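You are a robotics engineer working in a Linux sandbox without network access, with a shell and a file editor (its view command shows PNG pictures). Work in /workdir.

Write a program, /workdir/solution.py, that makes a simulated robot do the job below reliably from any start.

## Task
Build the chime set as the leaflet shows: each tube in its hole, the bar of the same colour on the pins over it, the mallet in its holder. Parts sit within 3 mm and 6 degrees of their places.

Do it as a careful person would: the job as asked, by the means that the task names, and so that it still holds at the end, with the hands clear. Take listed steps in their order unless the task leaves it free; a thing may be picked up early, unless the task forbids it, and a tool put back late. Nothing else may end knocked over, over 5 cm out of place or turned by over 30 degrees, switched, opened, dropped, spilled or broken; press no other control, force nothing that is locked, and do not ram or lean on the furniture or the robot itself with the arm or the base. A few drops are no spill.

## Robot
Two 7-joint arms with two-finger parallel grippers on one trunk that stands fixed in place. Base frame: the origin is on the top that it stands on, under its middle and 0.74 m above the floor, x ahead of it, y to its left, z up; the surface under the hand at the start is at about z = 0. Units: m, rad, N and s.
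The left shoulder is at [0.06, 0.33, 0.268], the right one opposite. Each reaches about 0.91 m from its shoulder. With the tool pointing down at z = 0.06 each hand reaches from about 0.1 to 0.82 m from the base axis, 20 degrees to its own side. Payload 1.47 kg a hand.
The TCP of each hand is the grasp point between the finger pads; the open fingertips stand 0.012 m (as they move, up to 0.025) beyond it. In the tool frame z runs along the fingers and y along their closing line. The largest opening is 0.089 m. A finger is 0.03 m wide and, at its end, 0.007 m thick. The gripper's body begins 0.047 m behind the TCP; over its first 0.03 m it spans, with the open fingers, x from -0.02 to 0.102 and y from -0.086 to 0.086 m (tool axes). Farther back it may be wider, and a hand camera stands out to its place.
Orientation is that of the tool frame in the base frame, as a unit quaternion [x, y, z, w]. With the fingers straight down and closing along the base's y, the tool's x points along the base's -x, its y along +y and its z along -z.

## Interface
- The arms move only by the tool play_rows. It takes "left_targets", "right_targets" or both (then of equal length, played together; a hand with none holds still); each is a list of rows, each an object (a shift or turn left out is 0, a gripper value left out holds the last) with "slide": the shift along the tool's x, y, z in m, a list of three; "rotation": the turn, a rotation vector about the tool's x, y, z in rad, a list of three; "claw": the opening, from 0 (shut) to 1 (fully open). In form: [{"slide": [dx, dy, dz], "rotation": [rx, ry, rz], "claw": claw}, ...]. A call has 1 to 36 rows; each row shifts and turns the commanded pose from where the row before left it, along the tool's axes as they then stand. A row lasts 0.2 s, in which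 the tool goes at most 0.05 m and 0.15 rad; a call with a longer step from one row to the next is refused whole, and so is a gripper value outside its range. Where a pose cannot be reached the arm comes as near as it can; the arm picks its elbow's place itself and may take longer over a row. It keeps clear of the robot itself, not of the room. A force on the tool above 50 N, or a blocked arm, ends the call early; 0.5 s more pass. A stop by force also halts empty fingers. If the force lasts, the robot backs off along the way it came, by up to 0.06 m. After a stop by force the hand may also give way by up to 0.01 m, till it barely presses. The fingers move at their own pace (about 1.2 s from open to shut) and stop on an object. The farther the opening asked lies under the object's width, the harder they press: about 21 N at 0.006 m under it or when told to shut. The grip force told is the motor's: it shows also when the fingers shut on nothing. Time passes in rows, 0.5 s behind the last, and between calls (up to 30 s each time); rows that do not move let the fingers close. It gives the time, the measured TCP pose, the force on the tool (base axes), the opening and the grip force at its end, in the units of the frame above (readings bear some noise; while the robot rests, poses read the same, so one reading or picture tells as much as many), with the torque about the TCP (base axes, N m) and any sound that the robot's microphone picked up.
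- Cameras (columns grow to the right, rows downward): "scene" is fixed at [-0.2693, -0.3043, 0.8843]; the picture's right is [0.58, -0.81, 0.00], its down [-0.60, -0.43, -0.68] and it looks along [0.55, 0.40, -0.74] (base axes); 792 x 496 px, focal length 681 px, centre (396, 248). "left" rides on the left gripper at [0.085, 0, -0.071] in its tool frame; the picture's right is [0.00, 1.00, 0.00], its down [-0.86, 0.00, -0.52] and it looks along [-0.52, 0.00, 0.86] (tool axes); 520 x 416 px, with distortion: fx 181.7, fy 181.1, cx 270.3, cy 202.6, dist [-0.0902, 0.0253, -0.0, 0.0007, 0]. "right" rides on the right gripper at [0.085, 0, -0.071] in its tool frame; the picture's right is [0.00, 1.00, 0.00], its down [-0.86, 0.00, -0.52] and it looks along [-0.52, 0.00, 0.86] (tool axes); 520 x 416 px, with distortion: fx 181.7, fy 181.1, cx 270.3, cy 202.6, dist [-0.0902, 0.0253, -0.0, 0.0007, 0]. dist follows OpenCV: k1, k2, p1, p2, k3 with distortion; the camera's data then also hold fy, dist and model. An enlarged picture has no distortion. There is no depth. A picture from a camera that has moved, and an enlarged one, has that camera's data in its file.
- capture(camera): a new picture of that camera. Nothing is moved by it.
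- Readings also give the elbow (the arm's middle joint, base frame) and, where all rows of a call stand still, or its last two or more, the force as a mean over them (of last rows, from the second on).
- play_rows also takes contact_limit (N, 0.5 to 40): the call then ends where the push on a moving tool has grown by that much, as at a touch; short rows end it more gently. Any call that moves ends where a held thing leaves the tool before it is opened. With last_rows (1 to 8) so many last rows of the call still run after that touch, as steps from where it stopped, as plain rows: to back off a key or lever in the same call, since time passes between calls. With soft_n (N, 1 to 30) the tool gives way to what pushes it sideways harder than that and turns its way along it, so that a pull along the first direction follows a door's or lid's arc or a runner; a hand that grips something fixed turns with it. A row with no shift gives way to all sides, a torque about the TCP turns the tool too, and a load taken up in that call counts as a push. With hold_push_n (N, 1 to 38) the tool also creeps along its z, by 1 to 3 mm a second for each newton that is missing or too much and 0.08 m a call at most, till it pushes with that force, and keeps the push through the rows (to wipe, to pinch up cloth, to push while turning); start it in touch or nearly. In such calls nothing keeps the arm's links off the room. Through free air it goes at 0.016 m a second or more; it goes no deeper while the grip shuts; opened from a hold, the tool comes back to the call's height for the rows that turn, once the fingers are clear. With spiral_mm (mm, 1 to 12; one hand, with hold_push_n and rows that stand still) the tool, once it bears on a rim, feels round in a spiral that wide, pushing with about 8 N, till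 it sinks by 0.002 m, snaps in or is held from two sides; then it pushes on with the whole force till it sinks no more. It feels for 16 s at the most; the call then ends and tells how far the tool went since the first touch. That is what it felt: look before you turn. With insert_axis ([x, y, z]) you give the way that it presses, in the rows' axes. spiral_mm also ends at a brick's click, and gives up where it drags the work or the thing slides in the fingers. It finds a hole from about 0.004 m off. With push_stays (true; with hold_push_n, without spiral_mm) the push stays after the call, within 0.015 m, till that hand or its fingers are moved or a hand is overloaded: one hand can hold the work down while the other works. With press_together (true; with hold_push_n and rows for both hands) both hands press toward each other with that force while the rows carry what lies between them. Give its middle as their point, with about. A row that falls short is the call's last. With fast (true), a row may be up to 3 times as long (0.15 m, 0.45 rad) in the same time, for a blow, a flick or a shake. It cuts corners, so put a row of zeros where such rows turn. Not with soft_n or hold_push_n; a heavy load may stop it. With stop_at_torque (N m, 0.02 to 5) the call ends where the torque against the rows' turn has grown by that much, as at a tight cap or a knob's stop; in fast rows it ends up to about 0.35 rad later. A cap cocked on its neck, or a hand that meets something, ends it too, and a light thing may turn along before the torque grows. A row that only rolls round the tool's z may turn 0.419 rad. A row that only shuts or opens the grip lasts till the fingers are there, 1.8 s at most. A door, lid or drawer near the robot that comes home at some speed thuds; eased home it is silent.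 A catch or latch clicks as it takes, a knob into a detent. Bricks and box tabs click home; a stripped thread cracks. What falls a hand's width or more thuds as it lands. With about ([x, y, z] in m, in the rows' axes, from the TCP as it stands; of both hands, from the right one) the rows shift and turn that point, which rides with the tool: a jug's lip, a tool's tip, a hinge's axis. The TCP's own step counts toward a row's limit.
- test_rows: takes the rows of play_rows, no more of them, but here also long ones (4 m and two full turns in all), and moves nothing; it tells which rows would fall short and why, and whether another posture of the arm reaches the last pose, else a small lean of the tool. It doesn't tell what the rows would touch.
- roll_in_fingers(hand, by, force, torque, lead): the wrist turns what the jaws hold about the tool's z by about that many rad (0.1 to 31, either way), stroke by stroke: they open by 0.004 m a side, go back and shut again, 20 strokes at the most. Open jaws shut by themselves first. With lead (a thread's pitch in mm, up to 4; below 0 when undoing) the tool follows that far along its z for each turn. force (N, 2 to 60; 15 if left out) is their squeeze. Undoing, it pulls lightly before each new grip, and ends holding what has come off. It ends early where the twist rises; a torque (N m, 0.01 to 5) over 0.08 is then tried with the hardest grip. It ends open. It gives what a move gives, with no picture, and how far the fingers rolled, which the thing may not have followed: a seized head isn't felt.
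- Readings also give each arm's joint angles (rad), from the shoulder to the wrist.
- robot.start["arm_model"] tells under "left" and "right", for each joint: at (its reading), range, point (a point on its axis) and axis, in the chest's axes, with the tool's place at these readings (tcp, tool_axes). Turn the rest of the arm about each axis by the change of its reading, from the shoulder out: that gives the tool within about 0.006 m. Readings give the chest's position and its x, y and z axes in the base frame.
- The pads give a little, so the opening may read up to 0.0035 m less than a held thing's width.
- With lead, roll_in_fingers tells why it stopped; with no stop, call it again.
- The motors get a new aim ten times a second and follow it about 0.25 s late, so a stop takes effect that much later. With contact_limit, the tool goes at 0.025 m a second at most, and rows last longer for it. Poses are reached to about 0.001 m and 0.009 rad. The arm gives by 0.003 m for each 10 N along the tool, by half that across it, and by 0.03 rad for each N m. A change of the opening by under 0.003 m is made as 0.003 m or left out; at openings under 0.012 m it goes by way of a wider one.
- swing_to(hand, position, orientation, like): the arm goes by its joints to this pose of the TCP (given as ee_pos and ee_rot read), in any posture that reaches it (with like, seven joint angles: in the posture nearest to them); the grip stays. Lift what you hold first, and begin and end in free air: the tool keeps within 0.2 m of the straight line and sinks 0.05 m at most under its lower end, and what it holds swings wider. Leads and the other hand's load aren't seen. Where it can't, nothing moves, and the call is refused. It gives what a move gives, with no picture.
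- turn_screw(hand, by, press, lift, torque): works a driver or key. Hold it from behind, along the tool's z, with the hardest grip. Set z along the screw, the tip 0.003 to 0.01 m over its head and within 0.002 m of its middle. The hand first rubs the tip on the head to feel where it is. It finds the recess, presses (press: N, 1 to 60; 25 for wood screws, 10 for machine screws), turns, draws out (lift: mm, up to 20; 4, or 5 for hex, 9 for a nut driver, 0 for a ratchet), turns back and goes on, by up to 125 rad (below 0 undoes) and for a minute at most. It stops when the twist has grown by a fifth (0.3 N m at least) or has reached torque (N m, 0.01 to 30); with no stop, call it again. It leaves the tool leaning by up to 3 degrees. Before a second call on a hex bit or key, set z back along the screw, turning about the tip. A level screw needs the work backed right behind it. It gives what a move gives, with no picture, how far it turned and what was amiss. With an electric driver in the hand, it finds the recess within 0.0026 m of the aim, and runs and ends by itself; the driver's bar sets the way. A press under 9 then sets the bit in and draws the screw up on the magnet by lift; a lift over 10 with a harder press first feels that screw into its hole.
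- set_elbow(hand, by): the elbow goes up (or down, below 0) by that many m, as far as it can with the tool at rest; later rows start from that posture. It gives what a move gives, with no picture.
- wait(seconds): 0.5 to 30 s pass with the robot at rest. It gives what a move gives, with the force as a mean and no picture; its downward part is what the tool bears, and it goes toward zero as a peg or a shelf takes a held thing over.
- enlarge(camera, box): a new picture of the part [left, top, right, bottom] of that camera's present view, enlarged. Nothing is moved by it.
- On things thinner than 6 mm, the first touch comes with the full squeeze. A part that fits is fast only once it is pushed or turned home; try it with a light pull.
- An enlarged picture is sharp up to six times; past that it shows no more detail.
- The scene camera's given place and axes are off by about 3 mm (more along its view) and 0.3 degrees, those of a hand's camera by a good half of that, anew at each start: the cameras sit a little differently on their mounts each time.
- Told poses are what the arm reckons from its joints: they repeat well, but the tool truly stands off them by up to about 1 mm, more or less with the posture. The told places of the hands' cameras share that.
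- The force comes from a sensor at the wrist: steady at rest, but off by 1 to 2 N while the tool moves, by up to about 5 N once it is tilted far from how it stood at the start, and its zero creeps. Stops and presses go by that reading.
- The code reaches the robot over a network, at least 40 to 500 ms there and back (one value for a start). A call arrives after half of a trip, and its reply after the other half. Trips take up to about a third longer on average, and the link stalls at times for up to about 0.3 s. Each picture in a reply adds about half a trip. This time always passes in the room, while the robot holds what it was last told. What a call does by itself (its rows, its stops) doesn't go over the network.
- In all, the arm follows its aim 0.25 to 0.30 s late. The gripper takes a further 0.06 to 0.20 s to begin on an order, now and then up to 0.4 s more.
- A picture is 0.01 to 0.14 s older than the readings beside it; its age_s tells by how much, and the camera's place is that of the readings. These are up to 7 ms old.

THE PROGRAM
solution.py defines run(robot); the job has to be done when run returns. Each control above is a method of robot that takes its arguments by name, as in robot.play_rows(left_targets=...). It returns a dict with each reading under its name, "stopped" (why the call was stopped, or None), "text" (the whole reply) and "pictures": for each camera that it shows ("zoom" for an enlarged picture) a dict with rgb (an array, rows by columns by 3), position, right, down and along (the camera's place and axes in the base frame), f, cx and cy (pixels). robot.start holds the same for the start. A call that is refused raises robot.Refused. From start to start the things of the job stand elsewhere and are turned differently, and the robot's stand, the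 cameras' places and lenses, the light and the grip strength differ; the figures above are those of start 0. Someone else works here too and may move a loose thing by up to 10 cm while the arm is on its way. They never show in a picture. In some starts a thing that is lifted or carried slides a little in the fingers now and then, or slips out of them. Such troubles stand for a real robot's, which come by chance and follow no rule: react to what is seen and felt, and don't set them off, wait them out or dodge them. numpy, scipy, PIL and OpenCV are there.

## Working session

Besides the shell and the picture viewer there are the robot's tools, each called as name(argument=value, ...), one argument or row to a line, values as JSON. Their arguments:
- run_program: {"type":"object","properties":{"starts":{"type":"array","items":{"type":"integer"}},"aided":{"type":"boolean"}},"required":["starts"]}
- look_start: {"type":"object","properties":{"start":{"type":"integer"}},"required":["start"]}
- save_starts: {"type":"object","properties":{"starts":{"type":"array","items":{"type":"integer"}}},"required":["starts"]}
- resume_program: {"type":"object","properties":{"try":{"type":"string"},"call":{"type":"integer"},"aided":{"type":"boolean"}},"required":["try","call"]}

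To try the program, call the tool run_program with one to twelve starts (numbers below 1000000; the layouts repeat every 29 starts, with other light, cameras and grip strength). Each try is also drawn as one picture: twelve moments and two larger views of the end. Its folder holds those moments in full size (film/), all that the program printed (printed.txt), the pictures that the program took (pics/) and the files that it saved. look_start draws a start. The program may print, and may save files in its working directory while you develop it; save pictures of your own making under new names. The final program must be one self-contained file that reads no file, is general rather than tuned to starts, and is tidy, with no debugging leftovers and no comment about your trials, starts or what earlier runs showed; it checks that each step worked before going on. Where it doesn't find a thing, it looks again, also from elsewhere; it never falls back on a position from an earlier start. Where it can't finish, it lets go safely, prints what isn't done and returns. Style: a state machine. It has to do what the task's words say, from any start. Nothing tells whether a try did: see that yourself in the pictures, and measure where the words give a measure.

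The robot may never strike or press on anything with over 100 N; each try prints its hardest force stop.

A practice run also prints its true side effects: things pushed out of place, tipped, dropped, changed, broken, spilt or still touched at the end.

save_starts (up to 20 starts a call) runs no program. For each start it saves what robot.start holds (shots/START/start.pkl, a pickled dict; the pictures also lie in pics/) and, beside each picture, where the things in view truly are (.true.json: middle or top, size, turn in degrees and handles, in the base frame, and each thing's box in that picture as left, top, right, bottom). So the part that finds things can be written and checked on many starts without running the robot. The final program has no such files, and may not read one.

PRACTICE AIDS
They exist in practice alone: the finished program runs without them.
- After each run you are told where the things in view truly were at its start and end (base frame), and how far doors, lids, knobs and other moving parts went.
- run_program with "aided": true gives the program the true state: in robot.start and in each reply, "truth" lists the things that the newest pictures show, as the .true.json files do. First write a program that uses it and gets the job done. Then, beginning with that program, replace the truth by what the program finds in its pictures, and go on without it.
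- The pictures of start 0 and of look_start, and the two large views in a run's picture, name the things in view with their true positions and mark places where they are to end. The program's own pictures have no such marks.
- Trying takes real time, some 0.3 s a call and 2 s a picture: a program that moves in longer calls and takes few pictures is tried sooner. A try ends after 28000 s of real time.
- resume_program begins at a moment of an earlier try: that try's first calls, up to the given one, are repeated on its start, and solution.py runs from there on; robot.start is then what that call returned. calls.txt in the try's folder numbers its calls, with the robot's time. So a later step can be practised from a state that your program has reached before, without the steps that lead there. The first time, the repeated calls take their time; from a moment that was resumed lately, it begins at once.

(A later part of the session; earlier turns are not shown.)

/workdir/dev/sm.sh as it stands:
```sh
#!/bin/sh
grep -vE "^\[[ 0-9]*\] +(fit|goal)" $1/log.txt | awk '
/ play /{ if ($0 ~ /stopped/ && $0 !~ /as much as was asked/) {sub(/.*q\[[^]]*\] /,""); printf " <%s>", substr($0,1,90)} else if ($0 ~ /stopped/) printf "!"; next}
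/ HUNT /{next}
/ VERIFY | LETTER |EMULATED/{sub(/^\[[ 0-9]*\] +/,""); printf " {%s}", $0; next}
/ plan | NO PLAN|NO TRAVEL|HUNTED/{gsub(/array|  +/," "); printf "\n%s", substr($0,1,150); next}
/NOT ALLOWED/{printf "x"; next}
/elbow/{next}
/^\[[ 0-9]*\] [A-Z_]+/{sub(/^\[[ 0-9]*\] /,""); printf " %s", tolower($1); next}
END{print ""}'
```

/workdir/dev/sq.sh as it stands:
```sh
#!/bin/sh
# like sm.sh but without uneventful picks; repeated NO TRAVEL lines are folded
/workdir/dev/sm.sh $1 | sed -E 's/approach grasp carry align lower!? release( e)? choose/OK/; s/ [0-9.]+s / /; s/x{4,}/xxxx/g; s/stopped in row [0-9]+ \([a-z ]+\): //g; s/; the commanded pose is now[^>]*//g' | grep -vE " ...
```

run_program(
  starts=[141,167,123,124,125,126,127,128,129,132,137,140],
)

```text
start 141: the program ran to its end; ended at 815 s after 637 calls; force stops 0; side effects: none; picture: runs/031_start141/film.png
truly, at the start (base frame, m): resonator tube middle [0.235, -0.13, 0.05], turned -90.0 degrees; chime bar middle [0.285, 0.407, 0.025], turned -90.0 degrees; resonator tube middle [0.335, -0.07, 0.045], turned -90.0 degrees; chime bar middle [0.285, 0.319, 0.025], turned -90.0 degrees; resonator tube middle [0.156, -0.251, 0.014], turned -92.0 degrees; chime bar middle [0.285, 0.495, 0.025], turned -90.0 degrees; resonator tube middle [0.16, 0.221, 0.014], turned -136.0 degrees; chime bar middle [0.285, 0.363, 0.025], turned -90.0 degrees; resonator tube middle [0.373, -0.166, 0.033], turned -14.0 degrees; chime bar middle [0.285, 0.451, 0.025], turned -90.0 degrees; chime mallet middle [0.34, -0.22, 0.101], turned -90.0 degrees; sliding door middle [0.54, 0.119, 0.301], slid to 0.97 (shut 0.0, open 0.97); chime set leaflet middle [0.456, 0.13, 0.149], turned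 -90.0 degrees; chime frame middle [0.285, 0.127, 0.064], turned -90.0 degrees; chime work board middle [0.285, 0.13, 0.026], turned -90.0 degrees
truly, at the end (base frame, m): resonator tube middle [0.284, 0.227, 0.061], turned -152.0 degrees; chime bar middle [0.285, 0.228, 0.107], turned -90.0 degrees; resonator tube middle [0.285, 0.183, 0.065], turned -137.0 degrees; chime bar middle [0.285, 0.182, 0.107], turned -90.0 degrees; resonator tube middle [0.285, 0.138, 0.069], turned 30.0 degrees; chime bar middle [0.285, 0.138, 0.107], turned -90.0 degrees; resonator tube middle [0.285, 0.092, 0.074], turned 2.0 degrees; chime bar middle [0.285, 0.093, 0.107], turned -90.0 degrees; resonator tube middle [0.285, 0.047, 0.077], turned 147.0 degrees; chime bar middle [0.285, 0.048, 0.107], turned -90.0 degrees; chime mallet middle [0.336, -0.011, 0.146], turned 128.0 degrees; chime frame middle [0.285, 0.127, 0.064], turned -90.0 degrees; sliding door middle [0.54, 0.119, 0.301], slid to 0.97 (shut 0.0, open 0.97); chime set leaflet middle [0.456, 0.13, 0.149], turned -90.0 degrees
truly, parts that move: sliding door slides from 0 (shut) to 970 (open) mm: 970 at the start, 970 to 970 on the way, 970 at the end
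The chime set is built.

start 167: the program ran to its end; ended at 457 s after 354 calls; force stops 0; side effects: none; picture: runs/031_start167/film.png
truly, at the start (base frame, m): resonator tube middle [0.229, -0.108, 0.05], turned 8.0 degrees; chime bar middle [0.285, 0.407, 0.025], turned -90.0 degrees; resonator tube middle [0.335, -0.07, 0.045], turned -90.0 degrees; chime bar middle [0.285, 0.319, 0.025], turned -90.0 degrees; resonator tube middle [0.25, -0.263, 0.041], turned -4.0 degrees; chime bar middle [0.285, 0.495, 0.025], turned -90.0 degrees; resonator tube middle [0.299, -0.134, 0.036], turned 87.0 degrees; chime bar middle [0.285, 0.363, 0.025], turned -90.0 degrees; resonator tube middle [0.409, -0.116, 0.014], turned 138.0 degrees; chime bar middle [0.285, 0.451, 0.025], turned -90.0 degrees; chime mallet middle [0.34, -0.22, 0.101], turned -90.0 degrees; sliding door middle [0.54, 0.119, 0.301], slid to 0.97 (shut 0.0, open 0.97); chime set leaflet middle [0.456, 0.13, 0.149], turned -90.0 degrees; chime frame middle [0.285, 0.127, 0.064], turned -90.0 degrees; chime work board middle [0.285, 0.13, 0.026], turned -90.0 degrees
truly, at the end (base frame, m): resonator tube middle [0.285, 0.228, 0.061], turned 10.0 degrees; chime bar middle [0.285, 0.228, 0.107], turned -90.0 degrees; resonator tube middle [0.286, 0.183, 0.065], turned -137.0 degrees; chime bar middle [0.285, 0.182, 0.107], turned -90.0 degrees; resonator tube middle [0.285, 0.138, 0.069], turned 2.0 degrees; chime bar middle [0.285, 0.138, 0.107], turned -90.0 degrees; resonator tube middle [0.285, 0.093, 0.074], turned 39.0 degrees; chime bar middle [0.286, 0.093, 0.107], turned -90.0 degrees; resonator tube middle [0.285, 0.048, 0.077], turned -3.0 degrees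; chime bar middle [0.285, 0.049, 0.107], turned -90.0 degrees; chime mallet middle [0.336, -0.012, 0.146], turned -105.0 degrees; chime frame middle [0.285, 0.127, 0.064], turned -90.0 degrees; sliding door middle [0.54, 0.119, 0.301], slid to 0.97 (shut 0.0, open 0.97); chime set leaflet middle [0.456, 0.13, 0.149], turned -90.0 degrees
truly, parts that move: sliding door slides from 0 (shut) to 970 (open) mm: 970 at the start, 970 to 970 on the way, 970 at the end
The chime set is built.

start 123: the program ran to its end; ended at 555 s after 410 calls; force stops 0; side effects: none; picture: runs/031_start123/film.png
truly, at the start (base frame, m): resonator tube middle [0.154, -0.117, 0.038], turned -14.0 degrees; chime bar middle [0.285, 0.407, 0.025], turned -90.0 degrees; resonator tube middle [0.357, -0.056, 0.045], turned 175.0 degrees; chime bar middle [0.285, 0.319, 0.025], turned -90.0 degrees; resonator tube middle [0.2, -0.244, 0.041], turned -16.0 degrees; chime bar middle [0.285, 0.495, 0.025], turned -90.0 degrees; resonator tube middle [0.148, 0.063, 0.014], turned -90.0 degrees; chime bar middle [0.285, 0.363, 0.025], turned -90.0 degrees; resonator tube middle [0.148, 0.106, 0.014], turned 92.0 degrees; chime bar middle [0.285, 0.451, 0.025], turned -90.0 degrees; chime mallet middle [0.34, -0.22, 0.101], turned -90.0 degrees; sliding door middle [0.54, 0.119, 0.301], slid to 0.97 (shut 0.0, open 0.97); chime set leaflet middle [0.456, 0.13, 0.149], turned -90.0 degrees; chime frame middle [0.285, 0.127, 0.064], turned -90.0 degrees; chime work board middle [0.285, 0.13, 0.026], turned -90.0 degrees
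truly, at the end (base frame, m): resonator tube middle [0.285, 0.228, 0.061], turned -87.0 degrees; chime bar middle [0.285, 0.228, 0.107], turned -90.0 degrees; resonator tube middle [0.285, 0.184, 0.065], turned 103.0 degrees; chime bar middle [0.285, 0.182, 0.107], turned -90.0 degrees; resonator tube middle [0.285, 0.138, 0.069], turned -26.0 degrees; chime bar middle [0.286, 0.138, 0.107], turned -90.0 degrees; resonator tube middle [0.284, 0.093, 0.074], turned 49.0 degrees; chime bar middle [0.286, 0.092, 0.107], turned -90.0 degrees; resonator tube middle [0.286, 0.047, 0.077], turned 104.0 degrees; chime bar middle [0.285, 0.048, 0.107], turned -90.0 degrees; chime mallet middle [0.334, -0.011, 0.146], turned -111.0 degrees; chime frame middle [0.285, 0.127, 0.064], turned -90.0 degrees; sliding door middle [0.54, 0.119, 0.301], slid to 0.97 (shut 0.0, open 0.97); chime set leaflet middle [0.456, 0.13, 0.149], turned -90.0 degrees
truly, parts that move: sliding door slides from 0 (shut) to 970 (open) mm: 970 at the start, 970 to 970 on the way, 970 at the end
The chime set is built.

start 124: the program ran to its end; ended at 529 s after 350 calls; force stops 0; side effects: none; picture: runs/031_start124/film.png
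truly, at the start (base frame, m): resonator tube middle [0.167, -0.065, 0.038], turned -15.0 degrees; chime bar middle [0.285, 0.457, 0.025], turned -90.0 degrees; resonator tube middle [0.356, -0.042, 0.045], turned 61.0 degrees; chime bar middle [0.285, 0.369, 0.025], turned -90.0 degrees; resonator tube middle [0.266, -0.238, 0.029], turned -17.0 degrees; chime bar middle [0.285, 0.545, 0.025], turned -90.0 degrees; resonator tube middle [0.401, -0.121, 0.024], turned -43.0 degrees; chime bar middle [0.285, 0.413, 0.025], turned -90.0 degrees; resonator tube middle [0.256, -0.03, 0.033], turned 18.0 degrees; chime bar middle [0.285, 0.501, 0.025], turned -90.0 degrees; chime mallet middle [0.34, -0.17, 0.101], turned -90.0 degrees; sliding door middle [0.54, 0.169, 0.301], slid to 0.97 (shut 0.0, open 0.97); chime set leaflet middle [0.456, 0.18, 0.149], turned -90.0 degrees; chime frame middle [0.285, 0.177, 0.064], turned -90.0 degrees; chime work board middle [0.285, 0.18, 0.026], turned -90.0 degrees
truly, at the end (base frame, m): resonator tube middle [0.286, 0.278, 0.061], turned -56.0 degrees; chime bar middle [0.285, 0.278, 0.107], turned -90.0 degrees; resonator tube middle [0.286, 0.233, 0.065], turned -2.0 degrees; chime bar middle [0.285, 0.233, 0.107], turned -90.0 degrees; resonator tube middle [0.286, 0.188, 0.069], turned 8.0 degrees; chime bar middle [0.286, 0.188, 0.107], turned -90.0 degrees; resonator tube middle [0.285, 0.144, 0.074], turned -72.0 degrees; chime bar middle [0.286, 0.143, 0.107], turned -90.0 degrees; resonator tube middle [0.286, 0.097, 0.077], turned -34.0 degrees; chime bar middle [0.286, 0.099, 0.107], turned -90.0 degrees; chime mallet middle [0.334, 0.041, 0.146], turned -121.0 degrees; chime frame middle [0.285, 0.177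, 0.064], turned -90.0 degrees; sliding door middle [0.54, 0.169, 0.301], slid to 0.97 (shut 0.0, open 0.97); chime set leaflet middle [0.456, 0.18, 0.149], turned -90.0 degrees; chime work board middle [0.285, 0.18, 0.026], turned -90.0 degrees
truly, parts that move: sliding door slides from 0 (shut) to 970 (open) mm: 970 at the start, 970 to 970 on the way, 970 at the end
The chime set is built.

start 125: the program ran to its end; ended at 469 s after 348 calls; force stops 0; side effects: none; picture: runs/031_start125/film.png
truly, at the start (base frame, m): resonator tube middle [0.201, -0.105, 0.05], turned 57.0 degrees; chime bar middle [0.285, 0.407, 0.025], turned -90.0 degrees; resonator tube middle [0.305, -0.057, 0.045], turned 18.0 degrees; chime bar middle [0.285, 0.319, 0.025], turned -90.0 degrees; resonator tube middle [0.261, -0.285, 0.029], turned 135.0 degrees; chime bar middle [0.285, 0.495, 0.025], turned -90.0 degrees; resonator tube middle [0.139, 0.163, 0.014], turned 67.0 degrees; chime bar middle [0.285, 0.363, 0.025], turned -90.0 degrees; resonator tube middle [0.271, -0.114, 0.033], turned 28.0 degrees; chime bar middle [0.285, 0.451, 0.025], turned -90.0 degrees; chime mallet middle [0.34, -0.22, 0.101], turned -90.0 degrees; sliding door middle [0.54, 0.119, 0.301], slid to 0.97 (shut 0.0, open 0.97); chime set leaflet middle [0.456, 0.13, 0.149], turned -90.0 degrees; chime frame middle [0.285, 0.127, 0.064], turned -90.0 degrees; chime work board middle [0.285, 0.13, 0.026], turned -90.0 degrees
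truly, at the end (base frame, m): resonator tube middle [0.286, 0.228, 0.061], turned 18.0 degrees; chime bar middle [0.285, 0.228, 0.107], turned -90.0 degrees; resonator tube middle [0.285, 0.184, 0.065], turned -31.0 degrees; chime bar middle [0.285, 0.182, 0.107], turned -90.0 degrees; resonator tube middle [0.286, 0.138, 0.069], turned 135.0 degrees; chime bar middle [0.285, 0.138, 0.107], turned -90.0 degrees; resonator tube middle [0.285, 0.093, 0.074], turned 171.0 degrees; chime bar middle [0.285, 0.093, 0.107], turned -90.0 degrees; resonator tube middle [0.286, 0.049, 0.077], turned -17.0 degrees; chime bar middle [0.285, 0.048, 0.107], turned -90.0 degrees; chime mallet middle [0.335, -0.011, 0.146], turned -105.0 degrees; chime frame middle [0.285, 0.127, 0.064], turned -90.0 degrees; sliding door middle [0.54, 0.119, 0.301], slid to 0.97 (shut 0.0, open 0.97); chime set leaflet middle [0.456, 0.13, 0.149], turned -90.0 degrees
truly, parts that move: sliding door slides from 0 (shut) to 970 (open) mm: 970 at the start, 970 to 970 on the way, 970 at the end
The chime set is built.

start 126: the program ran to its end; ended at 455 s after 316 calls; force stops 0; side effects: none; picture: runs/031_start126/film.png
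truly, at the start (base frame, m): resonator tube middle [0.206, -0.106, 0.05], turned 80.0 degrees; chime bar middle [0.285, 0.407, 0.025], turned -90.0 degrees; resonator tube middle [0.331, -0.083, 0.045], turned -14.0 degrees; chime bar middle [0.285, 0.319, 0.025], turned -90.0 degrees; resonator tube middle [0.163, -0.165, 0.029], turned 20.0 degrees; chime bar middle [0.285, 0.495, 0.025], turned -90.0 degrees; resonator tube middle [0.402, -0.211, 0.024], turned -168.0 degrees; chime bar middle [0.285, 0.363, 0.025], turned -90.0 degrees; resonator tube middle [0.318, -0.179, 0.033], turned -84.0 degrees; chime bar middle [0.285, 0.451, 0.025], turned -90.0 degrees; chime mallet middle [0.34, -0.22, 0.101], turned -90.0 degrees; sliding door middle [0.54, 0.119, 0.301], slid to 0.97 (shut 0.0, open 0.97); chime set leaflet middle [0.456, 0.13, 0.149], turned -90.0 degrees; chime frame middle [0.285, 0.127, 0.064], turned -90.0 degrees; chime work board middle [0.285, 0.13, 0.026], turned -90.0 degrees
truly, at the end (base frame, m): resonator tube middle [0.285, 0.229, 0.061], turned 76.0 degrees; chime bar middle [0.285, 0.227, 0.107], turned -90.0 degrees; resonator tube middle [0.285, 0.183, 0.065], turned -62.0 degrees; chime bar middle [0.285, 0.183, 0.107], turned -90.0 degrees; resonator tube middle [0.285, 0.138, 0.069], turned -34.0 degrees; chime bar middle [0.285, 0.138, 0.107], turned -90.0 degrees; resonator tube middle [0.285, 0.092, 0.074], turned 162.0 degrees; chime bar middle [0.284, 0.093, 0.107], turned -90.0 degrees; resonator tube middle [0.286, 0.047, 0.077], turned 160.0 degrees; chime bar middle [0.286, 0.048, 0.107], turned -90.0 degrees; chime mallet middle [0.334, -0.01, 0.146], turned -105.0 degrees; chime frame middle [0.285, 0.127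, 0.064], turned -90.0 degrees; sliding door middle [0.54, 0.119, 0.301], slid to 0.97 (shut 0.0, open 0.97); chime set leaflet middle [0.456, 0.13, 0.149], turned -90.0 degrees
truly, parts that move: sliding door slides from 0 (shut) to 970 (open) mm: 970 at the start, 970 to 970 on the way, 970 at the end
The chime set is built.

start 127: the program ran to its end; ended at 481 s after 392 calls; force stops 0; side effects: none; picture: runs/031_start127/film.png
truly, at the start (base frame, m): resonator tube middle [0.186, -0.212, 0.05], turned 110.0 degrees; chime bar middle [0.285, 0.307, 0.025], turned -90.0 degrees; resonator tube middle [0.335, -0.17, 0.045], turned -90.0 degrees; chime bar middle [0.285, 0.219, 0.025], turned -90.0 degrees; resonator tube middle [0.167, -0.289, 0.029], turned 40.0 degrees; chime bar middle [0.285, 0.395, 0.025], turned -90.0 degrees; resonator tube middle [0.438, -0.333, 0.014], turned 68.0 degrees; chime bar middle [0.285, 0.263, 0.025], turned -90.0 degrees; resonator tube middle [0.302, -0.219, 0.033], turned -95.0 degrees; chime bar middle [0.285, 0.351, 0.025], turned -90.0 degrees; chime mallet middle [0.34, -0.32, 0.101], turned -90.0 degrees; sliding door middle [0.54, 0.019, 0.301], slid to 0.97 (shut 0.0, open 0.97); chime set leaflet middle [0.456, 0.03, 0.149], turned -90.0 degrees; chime frame middle [0.285, 0.027, 0.064], turned -90.0 degrees; chime work board middle [0.285, 0.03, 0.026], turned -90.0 degrees
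truly, at the end (base frame, m): resonator tube middle [0.285, 0.129, 0.061], turned 81.0 degrees; chime bar middle [0.285, 0.128, 0.107], turned -90.0 degrees; resonator tube middle [0.285, 0.083, 0.065], turned -137.0 degrees; chime bar middle [0.284, 0.083, 0.107], turned -90.0 degrees; resonator tube middle [0.285, 0.037, 0.069], turned 12.0 degrees; chime bar middle [0.286, 0.038, 0.107], turned -90.0 degrees; resonator tube middle [0.286, -0.007, 0.074], turned 5.0 degrees; chime bar middle [0.286, -0.007, 0.107], turned -90.0 degrees; resonator tube middle [0.285, -0.052, 0.077], turned -125.0 degrees; chime bar middle [0.285, -0.052, 0.107], turned -90.0 degrees; chime mallet middle [0.336, -0.111, 0.146], turned 120.0 degrees
truly, parts that move: sliding door slides from 0 (shut) to 970 (open) mm: 970 at the start, 970 to 970 on the way, 970 at the end
The chime set is built.

start 128: the program ran to its end; ended at 446 s after 338 calls; force stops 1, the hardest at 50 N; side effects: none; picture: runs/031_start128/film.png
truly, at the start (base frame, m): resonator tube middle [0.154, -0.129, 0.038], turned 116.0 degrees; chime bar middle [0.285, 0.407, 0.025], turned -90.0 degrees; resonator tube middle [0.335, -0.07, 0.045], turned -90.0 degrees; chime bar middle [0.285, 0.319, 0.025], turned -90.0 degrees; resonator tube middle [0.187, -0.282, 0.029], turned 34.0 degrees; chime bar middle [0.285, 0.495, 0.025], turned -90.0 degrees; resonator tube middle [0.403, -0.223, 0.024], turned -70.0 degrees; chime bar middle [0.285, 0.363, 0.025], turned -90.0 degrees; resonator tube middle [0.35, -0.162, 0.033], turned 89.0 degrees; chime bar middle [0.285, 0.451, 0.025], turned -90.0 degrees; chime mallet middle [0.34, -0.22, 0.101], turned -90.0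 degrees; sliding door middle [0.54, 0.119, 0.301], slid to 0.97 (shut 0.0, open 0.97); chime set leaflet middle [0.456, 0.13, 0.149], turned -90.0 degrees; chime frame middle [0.285, 0.127, 0.064], turned -90.0 degrees; chime work board middle [0.285, 0.13, 0.026], turned -90.0 degrees
truly, at the end (base frame, m): resonator tube middle [0.285, 0.227, 0.061], turned 102.0 degrees; chime bar middle [0.285, 0.227, 0.107], turned -90.0 degrees; resonator tube middle [0.285, 0.183, 0.065], turned -136.0 degrees; chime bar middle [0.285, 0.182, 0.107], turned -90.0 degrees; resonator tube middle [0.285, 0.139, 0.069], turned 175.0 degrees; chime bar middle [0.285, 0.137, 0.107], turned -90.0 degrees; resonator tube middle [0.286, 0.093, 0.074], turned -85.0 degrees; chime bar middle [0.286, 0.092, 0.107], turned -90.0 degrees; resonator tube middle [0.286, 0.048, 0.077], turned 75.0 degrees; chime bar middle [0.286, 0.047, 0.107], turned -90.0 degrees; chime mallet middle [0.335, -0.011, 0.146], turned -176.0 degrees; chime frame middle [0.285, 0.127, 0.064], turned -90.0 degrees; sliding door middle [0.54, 0.119, 0.301], slid to 0.97 (shut 0.0, open 0.97); chime set leaflet middle [0.456, 0.13, 0.149], turned -90.0 degrees
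truly, parts that move: sliding door slides from 0 (shut) to 970 (open) mm: 970 at the start, 970 to 970 on the way, 970 at the end
The chime set is built.

start 129: the program ran to its end; ended at 387 s after 316 calls; force stops 0; side effects: none; picture: runs/031_start129/film.png
truly, at the start (base frame, m): resonator tube middle [0.146, -0.149, 0.014], turned 94.0 degrees; chime bar middle [0.285, 0.407, 0.025], turned -90.0 degrees; resonator tube middle [0.309, -0.09, 0.045], turned -155.0 degrees; chime bar middle [0.285, 0.319, 0.025], turned -90.0 degrees; resonator tube middle [0.281, -0.205, 0.041], turned -156.0 degrees; chime bar middle [0.285, 0.495, 0.025], turned -90.0 degrees; resonator tube middle [0.25, -0.065, 0.036], turned -90.0 degrees; chime bar middle [0.285, 0.363, 0.025], turned -90.0 degrees; resonator tube middle [0.168, -0.017, 0.021], turned -159.0 degrees; chime bar middle [0.285, 0.451, 0.025], turned -90.0 degrees; chime mallet middle [0.34, -0.22, 0.101], turned -90.0 degrees; sliding door middle [0.54, 0.119, 0.301], slid to 0.97 (shut 0.0, open 0.97); chime set leaflet middle [0.456, 0.13, 0.149], turned -90.0 degrees; chime frame middle [0.285, 0.127, 0.064], turned -90.0 degrees; chime work board middle [0.285, 0.13, 0.026], turned -90.0 degrees
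truly, at the end (base frame, m): resonator tube middle [0.285, 0.229, 0.061], turned -35.0 degrees; chime bar middle [0.285, 0.228, 0.107], turned -90.0 degrees; resonator tube middle [0.286, 0.184, 0.065], turned 160.0 degrees; chime bar middle [0.285, 0.183, 0.107], turned -90.0 degrees; resonator tube middle [0.285, 0.137, 0.069], turned -159.0 degrees; chime bar middle [0.285, 0.138, 0.107], turned -90.0 degrees; resonator tube middle [0.285, 0.093, 0.074], turned -162.0 degrees; chime bar middle [0.286, 0.093, 0.107], turned -90.0 degrees; resonator tube middle [0.286, 0.047, 0.077], turned 126.0 degrees; chime bar middle [0.285, 0.048, 0.107], turned -90.0 degrees; chime mallet middle [0.337, -0.011, 0.146], turned -105.0 degrees; chime frame middle [0.285, 0.127, 0.064], turned -90.0 degrees; sliding door middle [0.54, 0.119, 0.301], slid to 0.97 (shut 0.0, open 0.97)
truly, parts that move: sliding door slides from 0 (shut) to 970 (open) mm: 970 at the start, 970 to 970 on the way, 970 at the end
The chime set is built.

start 132: the program ran to its end; ended at 474 s after 309 calls; force stops 0; side effects: none; picture: runs/031_start132/film.png
truly, at the start (base frame, m): resonator tube middle [0.139, -0.152, 0.014], turned 86.0 degrees; chime bar middle [0.285, 0.357, 0.025], turned -90.0 degrees; resonator tube middle [0.372, -0.129, 0.045], turned -177.0 degrees; chime bar middle [0.285, 0.269, 0.025], turned -90.0 degrees; resonator tube middle [0.286, -0.328, 0.029], turned 40.0 degrees; chime bar middle [0.285, 0.445, 0.025], turned -90.0 degrees; resonator tube middle [0.168, -0.117, 0.024], turned 159.0 degrees; chime bar middle [0.285, 0.313, 0.025], turned -90.0 degrees; resonator tube middle [0.33, -0.195, 0.033], turned -90.0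 degrees; chime bar middle [0.285, 0.401, 0.025], turned -90.0 degrees; chime mallet middle [0.34, -0.27, 0.101], turned -90.0 degrees; sliding door middle [0.54, 0.069, 0.301], slid to 0.97 (shut 0.0, open 0.97); chime set leaflet middle [0.457, 0.114, 0.149], turned -90.0 degrees; chime frame middle [0.285, 0.077, 0.064], turned -90.0 degrees; chime work board middle [0.285, 0.08, 0.026], turned -90.0 degrees
truly, at the end (base frame, m): resonator tube middle [0.285, 0.178, 0.061], turned 58.0 degrees; chime bar middle [0.285, 0.177, 0.107], turned -90.0 degrees; resonator tube middle [0.285, 0.133, 0.065], turned -180.0 degrees; chime bar middle [0.285, 0.132, 0.107], turned -90.0 degrees; resonator tube middle [0.286, 0.088, 0.069], turned 37.0 degrees; chime bar middle [0.285, 0.087, 0.107], turned -90.0 degrees; resonator tube middle [0.285, 0.042, 0.074], turned 103.0 degrees; chime bar middle [0.285, 0.043, 0.107], turned -90.0 degrees; resonator tube middle [0.285, -0.002, 0.077], turned -118.0 degrees; chime bar middle [0.284, -0.003, 0.107], turned -90.0 degrees; chime mallet middle [0.337, -0.059, 0.146], turned -105.0 degrees
truly, parts that move: sliding door slides from 0 (shut) to 970 (open) mm: 970 at the start, 970 to 970 on the way, 970 at the end
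The chime set is built.

start 137: the program ran to its end; ended at 637 s after 403 calls; force stops 0; side effects: none; picture: runs/031_start137/film.png
truly, at the start (base frame, m): resonator tube middle [0.149, -0.108, 0.038], turned 108.0 degrees; chime bar middle [0.285, 0.407, 0.025], turned -90.0 degrees; resonator tube middle [0.37, -0.055, 0.045], turned 12.0 degrees; chime bar middle [0.285, 0.319, 0.025], turned -90.0 degrees; resonator tube middle [0.155, -0.22, 0.014], turned 89.0 degrees; chime bar middle [0.285, 0.495, 0.025], turned -90.0 degrees; resonator tube middle [0.282, -0.124, 0.036], turned -88.0 degrees; chime bar middle [0.285, 0.363, 0.025], turned -90.0 degrees; resonator tube middle [0.402, -0.164, 0.021], turned -157.0 degrees; chime bar middle [0.285, 0.451, 0.025], turned -90.0 degrees; chime mallet middle [0.34, -0.22, 0.101], turned -90.0 degrees; sliding door middle [0.54, 0.119, 0.301], slid to 0.97 (shut 0.0, open 0.97); chime set leaflet middle [0.456, 0.13, 0.149], turned -90.0 degrees; chime frame middle [0.285, 0.127, 0.064], turned -90.0 degrees; chime work board middle [0.285, 0.13, 0.026], turned -90.0 degrees
truly, at the end (base frame, m): resonator tube middle [0.285, 0.229, 0.061], turned 23.0 degrees; chime bar middle [0.285, 0.227, 0.107], turned -90.0 degrees; resonator tube middle [0.285, 0.184, 0.065], turned -47.0 degrees; chime bar middle [0.285, 0.183, 0.107], turned -90.0 degrees; resonator tube middle [0.285, 0.139, 0.069], turned -36.0 degrees; chime bar middle [0.286, 0.138, 0.107], turned -90.0 degrees; resonator tube middle [0.285, 0.092, 0.074], turned -96.0 degrees; chime bar middle [0.285, 0.093, 0.107], turned -90.0 degrees; resonator tube middle [0.286, 0.048, 0.077], turned 173.0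 degrees; chime bar middle [0.285, 0.048, 0.107], turned -90.0 degrees; chime mallet middle [0.335, -0.009, 0.146], turned -168.0 degrees; chime frame middle [0.285, 0.127, 0.064], turned -90.0 degrees; sliding door middle [0.54, 0.119, 0.301], slid to 0.97 (shut 0.0, open 0.97); chime set leaflet middle [0.456, 0.13, 0.149], turned -90.0 degrees
truly, parts that move: sliding door slides from 0 (shut) to 970 (open) mm: 970 at the start, 970 to 970 on the way, 970 at the end
The chime set is built.

start 140: the program ran to its end; ended at 620 s after 393 calls; force stops 0; side effects: none; picture: runs/031_start140/film.png
truly, at the start (base frame, m): resonator tube middle [0.185, -0.18, 0.05], turned -90.0 degrees; chime bar middle [0.235, 0.357, 0.025], turned -90.0 degrees; resonator tube middle [0.254, -0.112, 0.045], turned -16.0 degrees; chime bar middle [0.235, 0.269, 0.025], turned -90.0 degrees; resonator tube middle [0.206, -0.289, 0.041], turned -166.0 degrees; chime bar middle [0.235, 0.445, 0.025], turned -90.0 degrees; resonator tube middle [0.37, -0.273, 0.014], turned -104.0 degrees; chime bar middle [0.235, 0.313, 0.025], turned -90.0 degrees; resonator tube middle [0.137, -0.14, 0.033], turned 170.0 degrees; chime bar middle [0.235, 0.401, 0.025], turned -90.0 degrees; chime mallet middle [0.29, -0.27, 0.101], turned -90.0 degrees; sliding door middle [0.49, 0.069, 0.301], slid to 0.97 (shut 0.0, open 0.97); chime set leaflet middle [0.406, 0.08, 0.149], turned -90.0 degrees; chime frame middle [0.235, 0.077, 0.064], turned -90.0 degrees; chime work board middle [0.235, 0.08, 0.026], turned -90.0 degrees
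truly, at the end (base frame, m): resonator tube middle [0.235, 0.178, 0.061], turned -150.0 degrees; chime bar middle [0.234, 0.178, 0.107], turned -90.0 degrees; resonator tube middle [0.236, 0.134, 0.065], turned -59.0 degrees; chime bar middle [0.235, 0.132, 0.107], turned -90.0 degrees; resonator tube middle [0.236, 0.088, 0.069], turned -162.0 degrees; chime bar middle [0.235, 0.087, 0.107], turned -90.0 degrees; resonator tube middle [0.236, 0.043, 0.074], turned -15.0 degrees; chime bar middle [0.235, 0.042, 0.107], turned -90.0 degrees; resonator tube middle [0.236, -0.002, 0.077], turned 96.0 degrees; chime bar middle [0.235, -0.003, 0.107], turned -90.0 degrees; chime mallet middle [0.286, -0.059, 0.146], turned -105.0 degrees; cd case middle [0.282, 0.774, 0.513], turned -90.0 degrees; cd case middle [0.277, 0.786, 0.513], turned -90.0 degrees; iron heat dial middle [0.33, 0.875, 0.159], turned to 0.0 degrees (shut 0.0, open 270.0)
truly, parts that move: sliding door slides from 0 (shut) to 970 (open) mm: 970 at the start, 970 to 970 on the way, 970 at the end; iron heat dial turns from 0 (shut) to 270 (open) degrees: 0 at the start, 0 to 0 on the way, 0 at the end
The chime set is built.
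```

```bash
cd /workdir; for k in 141 167 123 124 125 126 127 128 129 132 137 140; do echo == $k; dev/sq.sh runs/031_start$k | grep -v "no easy plan" | grep -vE "mallet right seat.*lower nestle release choose check finish|(stand up|lay down).* OKx*$" | sed -E 's/approach grasp carry align lower nestle release choose/OK/' | cut -c1-220 | tail -n +2 | head -20; done; grep -n -B12 -A8 "stopped.*50 N\|stopped.*above" runs/031_start128/log.txt | cut -c1-420 | head -60
```

```text
== 141
[ 154 115] plan blue tube right seat at[ 374.1 -167. 65. ] [-165 0 0] w30/42 c0.1 m12 approach grasp recover {VERIFY v34 n4 blue tube q0.76 2}
[ 235 166] HUNTED blue tube [ 43.7 -218.9 27.3] z[-31.6 47.8 -0.5] yaw-118.9 [] [] choosexxxx
[1079 716] plan mallet right seat at[ 341.3 -221.4 186.2] [-165 0 0] w24/36 c0.0 m12 OK
[1116 745] plan mallet right seat at[341.3 -10.5 230.9] [-120 0 0] w24/36 c0.0 m12 OK
== 167
== 123
[ 677 483] plan mallet right seat at[ 340.6 -218.9 186.2] [-165 0 0] w24/36 c0.0 m12 OK
[ 731 514] plan mallet right seat at[329.7 -6.2 230.8] [-105 -1 0] w24/36 c0.0 m12 approach choose
== 124
[ 73 55] plan blue tube right seat at[254.9 -31.2 65. ] [-120 0 0] w30/42 c0.0 m12 approach grasp carry align lower! align lower release choose
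[ 281 225] plan green bar left seat at[284.9 412. 44.6] [180 0 0] w26/38 c1.7 m12 approach grasp carry <the held thing left the tool> recover {VERIFY v42 n4 green bar q0.84 129}
[ 350 276] HUNTED green bar [ -4.7 237.5 27.1] z[-0.1 -0.1 57.3] yaw1.6 [] ['orange bar'] {VERIFY v50 n4 orange bar q0.85 149}
[ 400 316] HUNTED orange bar [ 0.5 186.2 27. ] z[-0.1 -0.1 57.3] yaw-0.2 [] [] choose
[ 521 409] NO PLAN green bar [279.8 424.3 27.1] z[-0.1 -0.1 57.3] yaw1.6 0.8s
== 125
== 126
[ 135 109] plan blue tube right seat at[ 317.9 -178.4 64.9] [-90 -15 0] w30/42 c0.7 m12 approach recover {VERIFY v32 n4 blue tube q0.94 5}
[ 200 150] HUNTED blue tube [ 11.5 -224.3 54.5] z[ 0.1 -0.2 57.3] yaw-0.2 [] [] choose
== 127
[ 498 375] plan mallet right seat at[ 338.3 -321.2 186.2] [-180 0 0] w24/36 c0.0 m12 OK
[ 541 402] plan mallet right seat at[ 339.2 -108.8 231. ] [-105 -1 0] w24/36 c0.0 m12 approach grasp carry align lower! align lower nestle release choose
[ 595 439] plan mallet right seat at[ 338.6 -106.3 230.3] [-60 -4 1] w24/36 c0.2 m12 approach choose
== 128
[ 170 125] plan green tube right seat at[ 402.6 -221.8 59. ] [-150 0 0] w30/42 c0.1 m12 approach grasp carry align lower release <the force on the tool passed its limit at 50 N (the reading> choose
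[ 208 154] plan yellow tube right seat at[ 188.8 -280.4 68.9] [-165 -15 0] w30/42 c0.5 m12 approach grasp <the held thing left the tool> recover {VERIFY v38 n4 yellow tube q0.93 1}
[ 291 201] HUNTED yellow tube [ -95.5 -418.9 58.1] z[-0.1 -0.2 57.3] yaw-0.0 [] [] choose
[ 520 380] plan mallet right seat at[ 338.9 -218.9 186.2] [-165 0 0] w24/36 c0.0 m12 OK
== 129
== 132
== 137
[ 117 89] plan green tube right seat at[ 281.3 -123.4 70.9] [-135 0 0] w30/42 c0.0 m12 approach grasp recover {VERIFY v29 n4 green tube q0.95 1}
[ 190 143] HUNTED green tube [ 61.5 -277.5 60.2] z[ 0.1 -0.3 57.3] yaw0.1 [] [] choose
[ 356 255] plan yellow tube right stand up at[ 130.7 -210. 36.9] [-169 24 25] w30/42 c4.7 m12 approach grasp carry align recover {VERIFY v47 n4 yellow tube q0.94 0}
[ 467 330] HUNTED yellow tube [ -82.5 -350.3 70.2] z[ 0. -0.1 57.3] yaw0.1 [] [] choose
[ 789 547] plan mallet right seat at[ 338.9 -219.3 186.2] [-165 0 0] w24/36 c0.0 m12 approach grasp carry align lower! align lower nestle release choose
== 140
145-[ 191  144] ALIGN green tube
146-[ 192  144]     fit v31 green tube q0.91 n88 [283.5  94.8 149.1] z[ 0.   0.1 57.3] yaw-15.2 d[-1.6  0.6 -0.3]
147-[ 192  144]     fit v31 frame q0.96 n69 [283.2 138.8  85.8] z[-0.   0.  57.3] yaw0.0 d[-0.9  0.4 -0.1]
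148-[ 192  144] LOWER green tube
149-[ 192  144]   goal seat [284.8  93.2 115.1] [-165.     0.3   -0. ] rise 46 held [-1.4 -1.  11.3] z[  0.3  -0.1 -57.3] yaw30.0
150-[ 193  145]     play right n1  -> [284.6  93.2 154.5] [-165.1    0.1    0. ] gap29.9 F[0.  0.1 0.3] q[ 0.8  0.1  0.3  2.1 -0.   0.9  0.9] 
151-[ 194  146]     play right n2 6 -> [284.6  93.5 150.5] [-165.1    0.1    0. ] gap29.9 F[-0.2  0.1  0.4] q[ 0.8  0.1  0.3  2.1 -0.   0.9  0.9] 
152-[ 195  147]     play right n2 6 -> [284.8  93.6 146.7] [-165.1    0.1    0. ] gap29.9 F[-0.3  0.1  0.9] q[ 0.8  0.1  0.3  2.1 -0.   0.9  0.9] 
153-[ 200  151]     play right n17 7 -> [285.4  93.  114.3] [-164.6    0.1    0. ] gap29.9 F[-0.1  0.4  0.5] q[ 0.8  0.2  0.3  2.2 -0.1  0.8  0.9] 
154-[ 200  151] RELEASE green tube
155-[ 201  152]     play right n1  -> [285.4  93.  114.2] [-164.6    0.1    0. ] gap32.8 F[-0.2  0.6  0.7] q[ 0.8  0.2  0.3  2.2 -0.1  0.8  0.9] 
156-[ 203  153]     play right n1  -> [285.2  93.9 114.9] [-164.5    0.2    0. ] gap38.3 F[0.1 2.6 1.7] q[ 0.8  0.2  0.3  2.2 -0.1  0.8  0.9] 
157:[ 204  154]     play right n4  -> [285.3  91.4 120.9] [-164.6    0.1    0.1] gap38.9 F[-0.5  0.3  1. ] q[ 0.8  0.2  0.3  2.2 -0.1  0.8  0.9] stopped in row 3 (right hand): the force on the tool passed its limit at 50 N (the readings are from after the stop); the commanded pose is now the measured one
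158-[ 205  154]     fit v32 green tube q0.84 n77 [284.7  93.9  97.9] z[ 0.1  0.  57.3] yaw-15.0 d[1.4 0.  0.1]
159-[ 205  154] CHOOSE green tube
160-[ 205  154]   state 4
161-[ 208  154]   plan yellow tube right seat at[ 188.8 -280.4   68.9] [-165  -15    0] w30/42 c0.5 m12 2.3s
162-[ 208  154] APPROACH yellow tube
163-[ 210  158]     play right n14  -> [ 203.2 -276.3  126.3] [-164.9  -15.2   -0.2] gap42.9 F[0.1 0.2 0.5] q[ 0.5 -0.9 -0.2  3.  -0.1  1.3  0.2] 
164-[ 212  158]     fit v33 yellow tube q0.91 n105 [ 186.3 -281.    58. ] z[ 0.   0.1 57.3] yaw0.0 d[-0.2  0.   0. ]
165-[ 212  158] GRASP yellow tube
```

```bash
cd /workdir; grep -E " plan |goal seat|fit v[0-9]+ frame" runs/031_start128/log.txt | cut -c1-170 | head -24; grep -A5 "RELEASE .* tube" runs/031_start128/log.txt | grep -E "play|fit" | cut -c1-130; cd dev; python vw.py 31.128 31 32; cd ..; echo; for d in runs/029_* runs/030_* runs/031_*; do awk -v d=$d '/RELEASE/{p=$(NF-1)" "$NF; n=0; r=1; next} r&&/ play /{n++; if(n==2){match($0,/F\[[^]]*\]/); s=substr($0,RSTART+2,RLENGTH-3); split(s,a," "); if (a[1]^2+a[2]^2>1.5^2) print d,p,substr($0,24,110); r=0}}' $d/log.txt; done
```

```text
[   9    4]     fit v0 frame q0.99 n281 [284.2 137.1  86. ] z[ 0.  -0.  57.3] yaw0.0 
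[  19   14]     fit v2 frame q0.97 n151 [285.6 138.4  85.2] z[-0.2  0.3 57.3] yaw-0.0 d[ 1.4  1.3 -1.3]
[  23   17]     fit v3 frame q0.98 n244 [285.3 139.2  85.4] z[-0.1 -0.  57.3] yaw-0.1 d[ 1.1  2.1 -1.1]
[  26   20]     fit v4 frame q0.99 n200 [284.7 139.5  85.5] z[ 0.  -0.1 57.3] yaw0.0 d[ 0.5  2.4 -1. ]
[  45   34]     fit v11 frame q0.97 n152 [283.5 140.5  87.2] z[-0.1 -0.3 57.3] yaw0.0 d[-1.   2.   0.7]
[  50   37]     fit v12 frame q0.98 n262 [284.6 140.4  86.9] z[-0.1 -0.1 57.3] yaw0.1 d[0.  2.  0.4]
[  53   40]     fit v13 frame q0.98 n196 [285.4 139.8  87. ] z[ 0.1  0.  57.3] yaw0.0 d[0.8 1.3 0.5]
[  65   43]   plan orange tube right seat at[334.1 -68.9  89. ] [-135    0    0] w30/42 c0.0 m12 0.6s
[  82   58]     fit v22 frame q0.96 n74 [284.4 139.   85.9] z[ 0.   0.  57.3] yaw0.0 d[ 0.3 -0.2 -0.6]
[  82   58]   goal seat [284.7 183.1 113.6] [-180.     0.5   -0.4] rise 66 held [-0.5 -0.8 11.7] z[  0.5  -0.4 -57.3] yaw45.0
[  97   70]   plan red tube right seat at[ 152.8 -128.2   85.9] [-120    0    0] w30/42 c0.0 m12 0.6s
[ 114   85]     fit v25 frame q0.98 n127 [284.2 139.   86.2] z[-0.   0.  57.3] yaw0.0 d[-0.2  0.1  0.3]
[ 114   85]   goal seat [285.3 228.  112.7] [-134.9   -0.    -1.4] rise 75 held [-0.1 -1.3 10.5] z[ -0.   -1.4 -57.3] yaw60.0
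[ 131   97]   plan blue tube right seat at[ 351.8 -160.3   64.9] [-165  -15    0] w30/42 c0.5 m12 0.9s
[ 152  114]     fit v28 frame q0.89 n58 [284.1 138.4  85.9] z[-0.   0.  57.3] yaw0.1 d[-0.2 -0.6 -0.3]
[ 152  114]   goal seat [287.4  48.  115.7] [-179.9  -15.     0.1] rise 40 held [-0.1 -0.5 12.2] z[-14.8   0.  -55.4] yaw15.5
[ 170  125]   plan green tube right seat at[ 402.6 -221.8   59. ] [-150    0    0] w30/42 c0.1 m12 2.6s
[ 192  144]     fit v31 frame q0.96 n69 [283.2 138.8  85.8] z[-0.   0.  57.3] yaw0.0 d[-0.9  0.4 -0.1]
[ 192  144]   goal seat [284.8  93.2 115.1] [-165.     0.3   -0. ] rise 46 held [-1.4 -1.  11.3] z[  0.3  -0.1 -57.3] yaw30.0
[ 208  154]   plan yellow tube right seat at[ 188.8 -280.4   68.9] [-165  -15    0] w30/42 c0.5 m12 2.3s
[ 292  201]   plan yellow tube right seat at[ 191.3 -279.2   69. ] [-165  -15    0] w30/42 c0.5 m12 1.4s
[ 312  226]     fit v43 frame q0.97 n92 [284.1 138.9  86.3] z[-0.   0.  57.3] yaw0.0 d[0.9 0.1 0.4]
[ 312  226]   goal seat [284.1 139.4 114.5] [-45.  -14.6   0. ] rise 56 held [ 2.2 -0.3 10. ] z[-14.5   0.  -55.4] yaw15.5
[ 331  239]   no easy plan orange bar [284.9 319.4  27. ] z[-0.  -0.  57.3] yaw-0.0 0.3s
[  93   68]     play right n1  -> [284.4 183.1 112.8] [180.    0.6  -0.5] gap32.8 F[0.2 0.3 0.4] q[ 0.9  0.4  0.3  1.8 -0.2  0.9  
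[  94   69]     play right n1  -> [284.4 183.1 112.7] [180.    0.6  -0.5] gap38.9 F[-0.1  0.2  0.7] q[ 0.9  0.4  0.3  1.8 -0.2  0.
[  95   70]     play right n4  -> [284.4 182.6 173.1] [180.    0.6  -0.6] gap38.9 F[-0.6  0.1  0.3] q[ 0.9  0.4  0.3  1.8 -0.1  1.
[  96   70]     fit v23 orange tube q0.91 n77 [284.3 184.1  97.9] z[-0.1  0.  57.3] yaw-45.0 d[-0.   0.1  0. ]
[ 127   95]     play right n1  -> [285.9 227.9 111.7] [-135.1   -0.    -1.5] gap33.1 F[0.  0.5 0.1] q[ 1.   0.6  0.3  1.6 -0.1  1.
[ 127   96]     play right n1  -> [285.9 227.9 111.7] [-135.1   -0.    -1.5] gap38.0 F[0.  0.4 0.1] q[ 1.   0.6  0.3  1.6 -0.1  1.
[ 129   97]     play right n4  -> [286.6 226.7 171.4] [-135.1   -0.    -1.5] gap38.0 F[-0.2  0.3 -0.2] q[ 0.9  0.5  0.3  1.6 -0.1 
[ 130   97]     fit v26 red tube q0.90 n77 [284.7 228.3  98.2] z[-0.1 -0.  57.3] yaw-14.9 d[ 0.5 -0.7 -0. ]
[ 163  122]     play right n1  -> [287.6  47.9 114.5] [180.  -14.8   0.4] gap33.1 F[0.  0.5 0.7] q[0.7 0.2 0.3 2.2 0.2 1.  0.8] 
[ 164  123]     play right n1  -> [287.6  47.9 114.5] [180.  -14.8   0.4] gap38.0 F[0.  0.2 0.7] q[0.7 0.2 0.3 2.2 0.2 1.  0.8] 
[ 166  125]     play right n4  -> [303.1  47.6 173.4] [180.  -14.8   0.4] gap38.0 F[0.5 0.5 0.6] q[0.7 0.1 0.2 2.1 0.2 1.1 0.8] 
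[ 167  125]     fit v29 blue tube q0.85 n75 [283.9  48.5  97.9] z[-0.   0.  57.3] yaw-14.9 d[-0.3  0.1 -0. ]
[ 201  152]     play right n1  -> [285.4  93.  114.2] [-164.6    0.1    0. ] gap32.8 F[-0.2  0.6  0.7] q[ 0.8  0.2  0.3  2.2 -0.1 
[ 203  153]     play right n1  -> [285.2  93.9 114.9] [-164.5    0.2    0. ] gap38.3 F[0.1 2.6 1.7] q[ 0.8  0.2  0.3  2.2 -0.1  0.
[ 204  154]     play right n4  -> [285.3  91.4 120.9] [-164.6    0.1    0.1] gap38.9 F[-0.5  0.3  1. ] q[ 0.8  0.2  0.3  2.2 -0.1 
[ 205  154]     fit v32 green tube q0.84 n77 [284.7  93.9  97.9] z[ 0.1  0.  57.3] yaw-15.0 d[1.4 0.  0.1]
[ 328  236]     play right n1  -> [283.7 139.9 114.1] [-45.3 -14.4   0.3] gap32.8 F[0.3 0.4 0.6] q[ 1.   0.4  0.2  1.9 -0.4  1.  -
[ 329  237]     play right n1  -> [283.7 139.9 114. ] [-45.3 -14.4   0.3] gap38.9 F[0.  0.4 0.8] q[ 1.   0.4  0.2  1.9 -0.4  1.  -
[ 330  239]     play right n4  -> [272.7 149.9 172. ] [-45.2 -14.4   0.3] gap38.9 F[-0.2  0.1  0.5] q[ 1.1  0.3  0.2  1.8 -0.3  1.
[ 331  239]     fit v44 yellow tube q0.93 n77 [284.2 140.6  98.3] z[ 0.   0.  57.3] yaw120.0 d[0.1 1.7 0.1]

runs/029_start100 red tube ght n1  -> [ 249.5 -109.8   87. ] [-90.4  59.1  -0.4] gap38.3 F[ 0.2 -1.6  0. ] q[ 1.1 -1.6 -2.2  3.1 -1.5  0.
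runs/029_start100 yellow tube ght n1  -> [285.9 136.9 113.9] [-165.2    0.6    1. ] gap38.3 F[ 0.2 -3.2  1.1] q[ 1.9  0.4 -0.9  2.   0.4  0.
runs/029_start101 blue tube ght n1  -> [284.2  47.9 113.9] [-0.5  0.5 -0. ] gap37.9 F[ 0.1 -2.5  1.1] q[ 0.9  0.1  0.1  2.3 -0.   0.8 -2.1
runs/029_start103 blue tube ght n1  -> [284.5  -2.6 113.7] [-179.7    0.1    0. ] gap37.7 F[ 0.3 -2.1  0.8] q[ 0.4 -0.1  0.6  2.5  0.1  0.
runs/029_start105 yellow tube ght n1  -> [285.8 187.4 114.4] [-164.9   -0.3    1.9] gap38.0 F[ 0.3 -2.1  1.1] q[ 0.8  0.5  0.4  1.8 -0.3  1.
runs/029_start107 yellow tube ght n1  -> [283.7 137.9 113.9] [-164.8   -0.     1.2] gap37.7 F[-0.2 -1.6  0.9] q[ 0.4  0.4  0.8  2.  -0.4  0.
runs/029_start110 blue tube ft n1  -> [ 217.1 -215.4   56. ] [90.9 58.6  0.5] gap37.9 F[-1.8  1.5  0.2] q[-1.3 -0.5  2.5  2.3  2.6  0.7 -2
runs/029_start111 green tube ght n1  -> [232.2  42.7 114.9] [-165.    14.8   -0.8] gap37.6 F[0.6 2.6 1. ] q[ 1.9 -0.1 -0.7  2.6 -0.5  0.6  
runs/030_start113 yellow tube ght n1  -> [237.4 138.6 114. ] [-165.   -15.3   -0.3] gap38.0 F[-0.1 -2.4  1.4] q[ 0.5  0.5  0.7  1.9 -0.1  1.
runs/030_start114 green tube ft n1  -> [285.8  92.9 114. ] [164.9  -0.7  -1.3] gap38.1 F[-0.2  2.9  1.1] q[ 0.7 -0.3  0.2  2.7  0.   0.8  0
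runs/030_start115 red tube ght n1  -> [284.5 278.8 113.9] [-164.7   -0.1   -0.5] gap37.7 F[0.  2.4 1.2] q[ 1.   0.7  0.3  1.3 -0.2  1.1  
runs/030_start116 blue tube ght n1  -> [ 207.8 -167.5   54.1] [-60.  -52.9  -0.1] gap38.1 F[-0.7 -3.   0.7] q[ 2.5  0.3 -1.1  2.7 -0.4  1.
runs/030_start117 yellow tube ght n1  -> [237.9 138.8 115. ] [-164.9  -15.     1.3] gap37.9 F[ 0.  -2.6  0.7] q[ 0.4  0.5  0.9  1.9 -0.2  1.
runs/030_start118 red tube ght n1  -> [236.7 227.4 114.5] [164.9  -0.3  -0.8] gap38.4 F[-0.3  2.3  1.2] q[ 0.6  0.7  0.8  1.7 -0.5  1.   
runs/030_start118 blue tube ght n1  -> [ 172.7 -176.5   55.4] [-59.8  56.1   0.2] gap38.1 F[-0.9 -1.9  0.1] q[ 1.  -1.5 -2.   3.  -1.   1.
runs/030_start121 blue tube ght n1  -> [283.9  47.4 114.1] [-179.7   -0.1   -0.8] gap38.1 F[ 0.  -2.   1.1] q[ 0.6  0.1  0.4  2.3 -0.   0.
runs/030_start122 yellow tube ght n1  -> [286.  137.8 114.8] [179.9   0.    1.4] gap37.7 F[-0.2 -2.2  0.9] q[ 1.5  0.3 -0.4  2.   0.1  0.9  
runs/030_start122 blue tube ft n1  -> [285.2  48.6 113.9] [179.7   0.3   0.6] gap37.9 F[-0.2 -2.4  1. ] q[ 0.4 -0.2  0.5  2.6  0.2  0.7  0
runs/030_start138 blue tube ght n1  -> [281.   47.9 113.8] [ -0.1 -14.4   0.2] gap37.4 F[ 0.1 -2.2  0.9] q[ 2.9 -1.6 -1.3  2.3 -1.6  1.9 -
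runs/031_start123 red tube ght n1  -> [288.5 228.2 115.6] [164.9   0.2  -0.1] gap37.5 F[-0.5  2.6  1.2] q[ 1.   0.6  0.2  1.6 -0.1  1.   
runs/031_start123 blue tube ght n1  -> [287.1  48.4 115.4] [-165.2    0.2   -0.1] gap37.5 F[-0.5 -2.   1. ] q[ 1.5  0.1 -0.5  2.3  0.   0.
runs/031_start126 yellow tube ght n1  -> [283.7 136.7 113.5] [-179.7    0.    -0.6] gap38.0 F[ 0.3 -2.1  1. ] q[ 1.7  0.4 -0.6  2.   0.3  0.
runs/031_start128 green tube ght n1  -> [285.2  93.9 114.9] [-164.5    0.2    0. ] gap38.3 F[0.1 2.6 1.7] q[ 0.8  0.2  0.3  2.2 -0.1  0.8  
runs/031_start132 yellow tube ght n1  -> [286.2  89.1 115.1] [179.8   0.6  -1.6] gap38.0 F[-0.6  1.6  0.6] q[ 0.5  0.2  0.6  2.2 -0.2  0.8  
runs/031_start137 red tube ght n1  -> [286.6 229.  113.8] [164.9  -0.4  -0.8] gap37.4 F[-0.2  2.6  1.4] q[ 0.9  0.6  0.4  1.6 -0.2  1.   
runs/031_start140 red tube ght n1  -> [232.1 179.  114.2] [165.2   0.2  -0.8] gap37.5 F[-1.   2.7  0.8] q[ 0.6  0.5  0.7  1.9 -0.4  0.9  
runs/031_start141 yellow tube ft n1  -> [287.4 136.9 115.1] [165.2   0.5  -1.1] gap38.4 F[-0.6  2.5  1.3] q[ 0.5 -0.4  0.2  2.8  0.1  0.8  0
runs/031_start167 blue tube ght n1  -> [284.9  47.9 114.3] [179.7   0.    0.1] gap38.0 F[-0.2 -2.2  0.9] q[ 1.   0.1  0.   2.3 -0.   0.8  
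```

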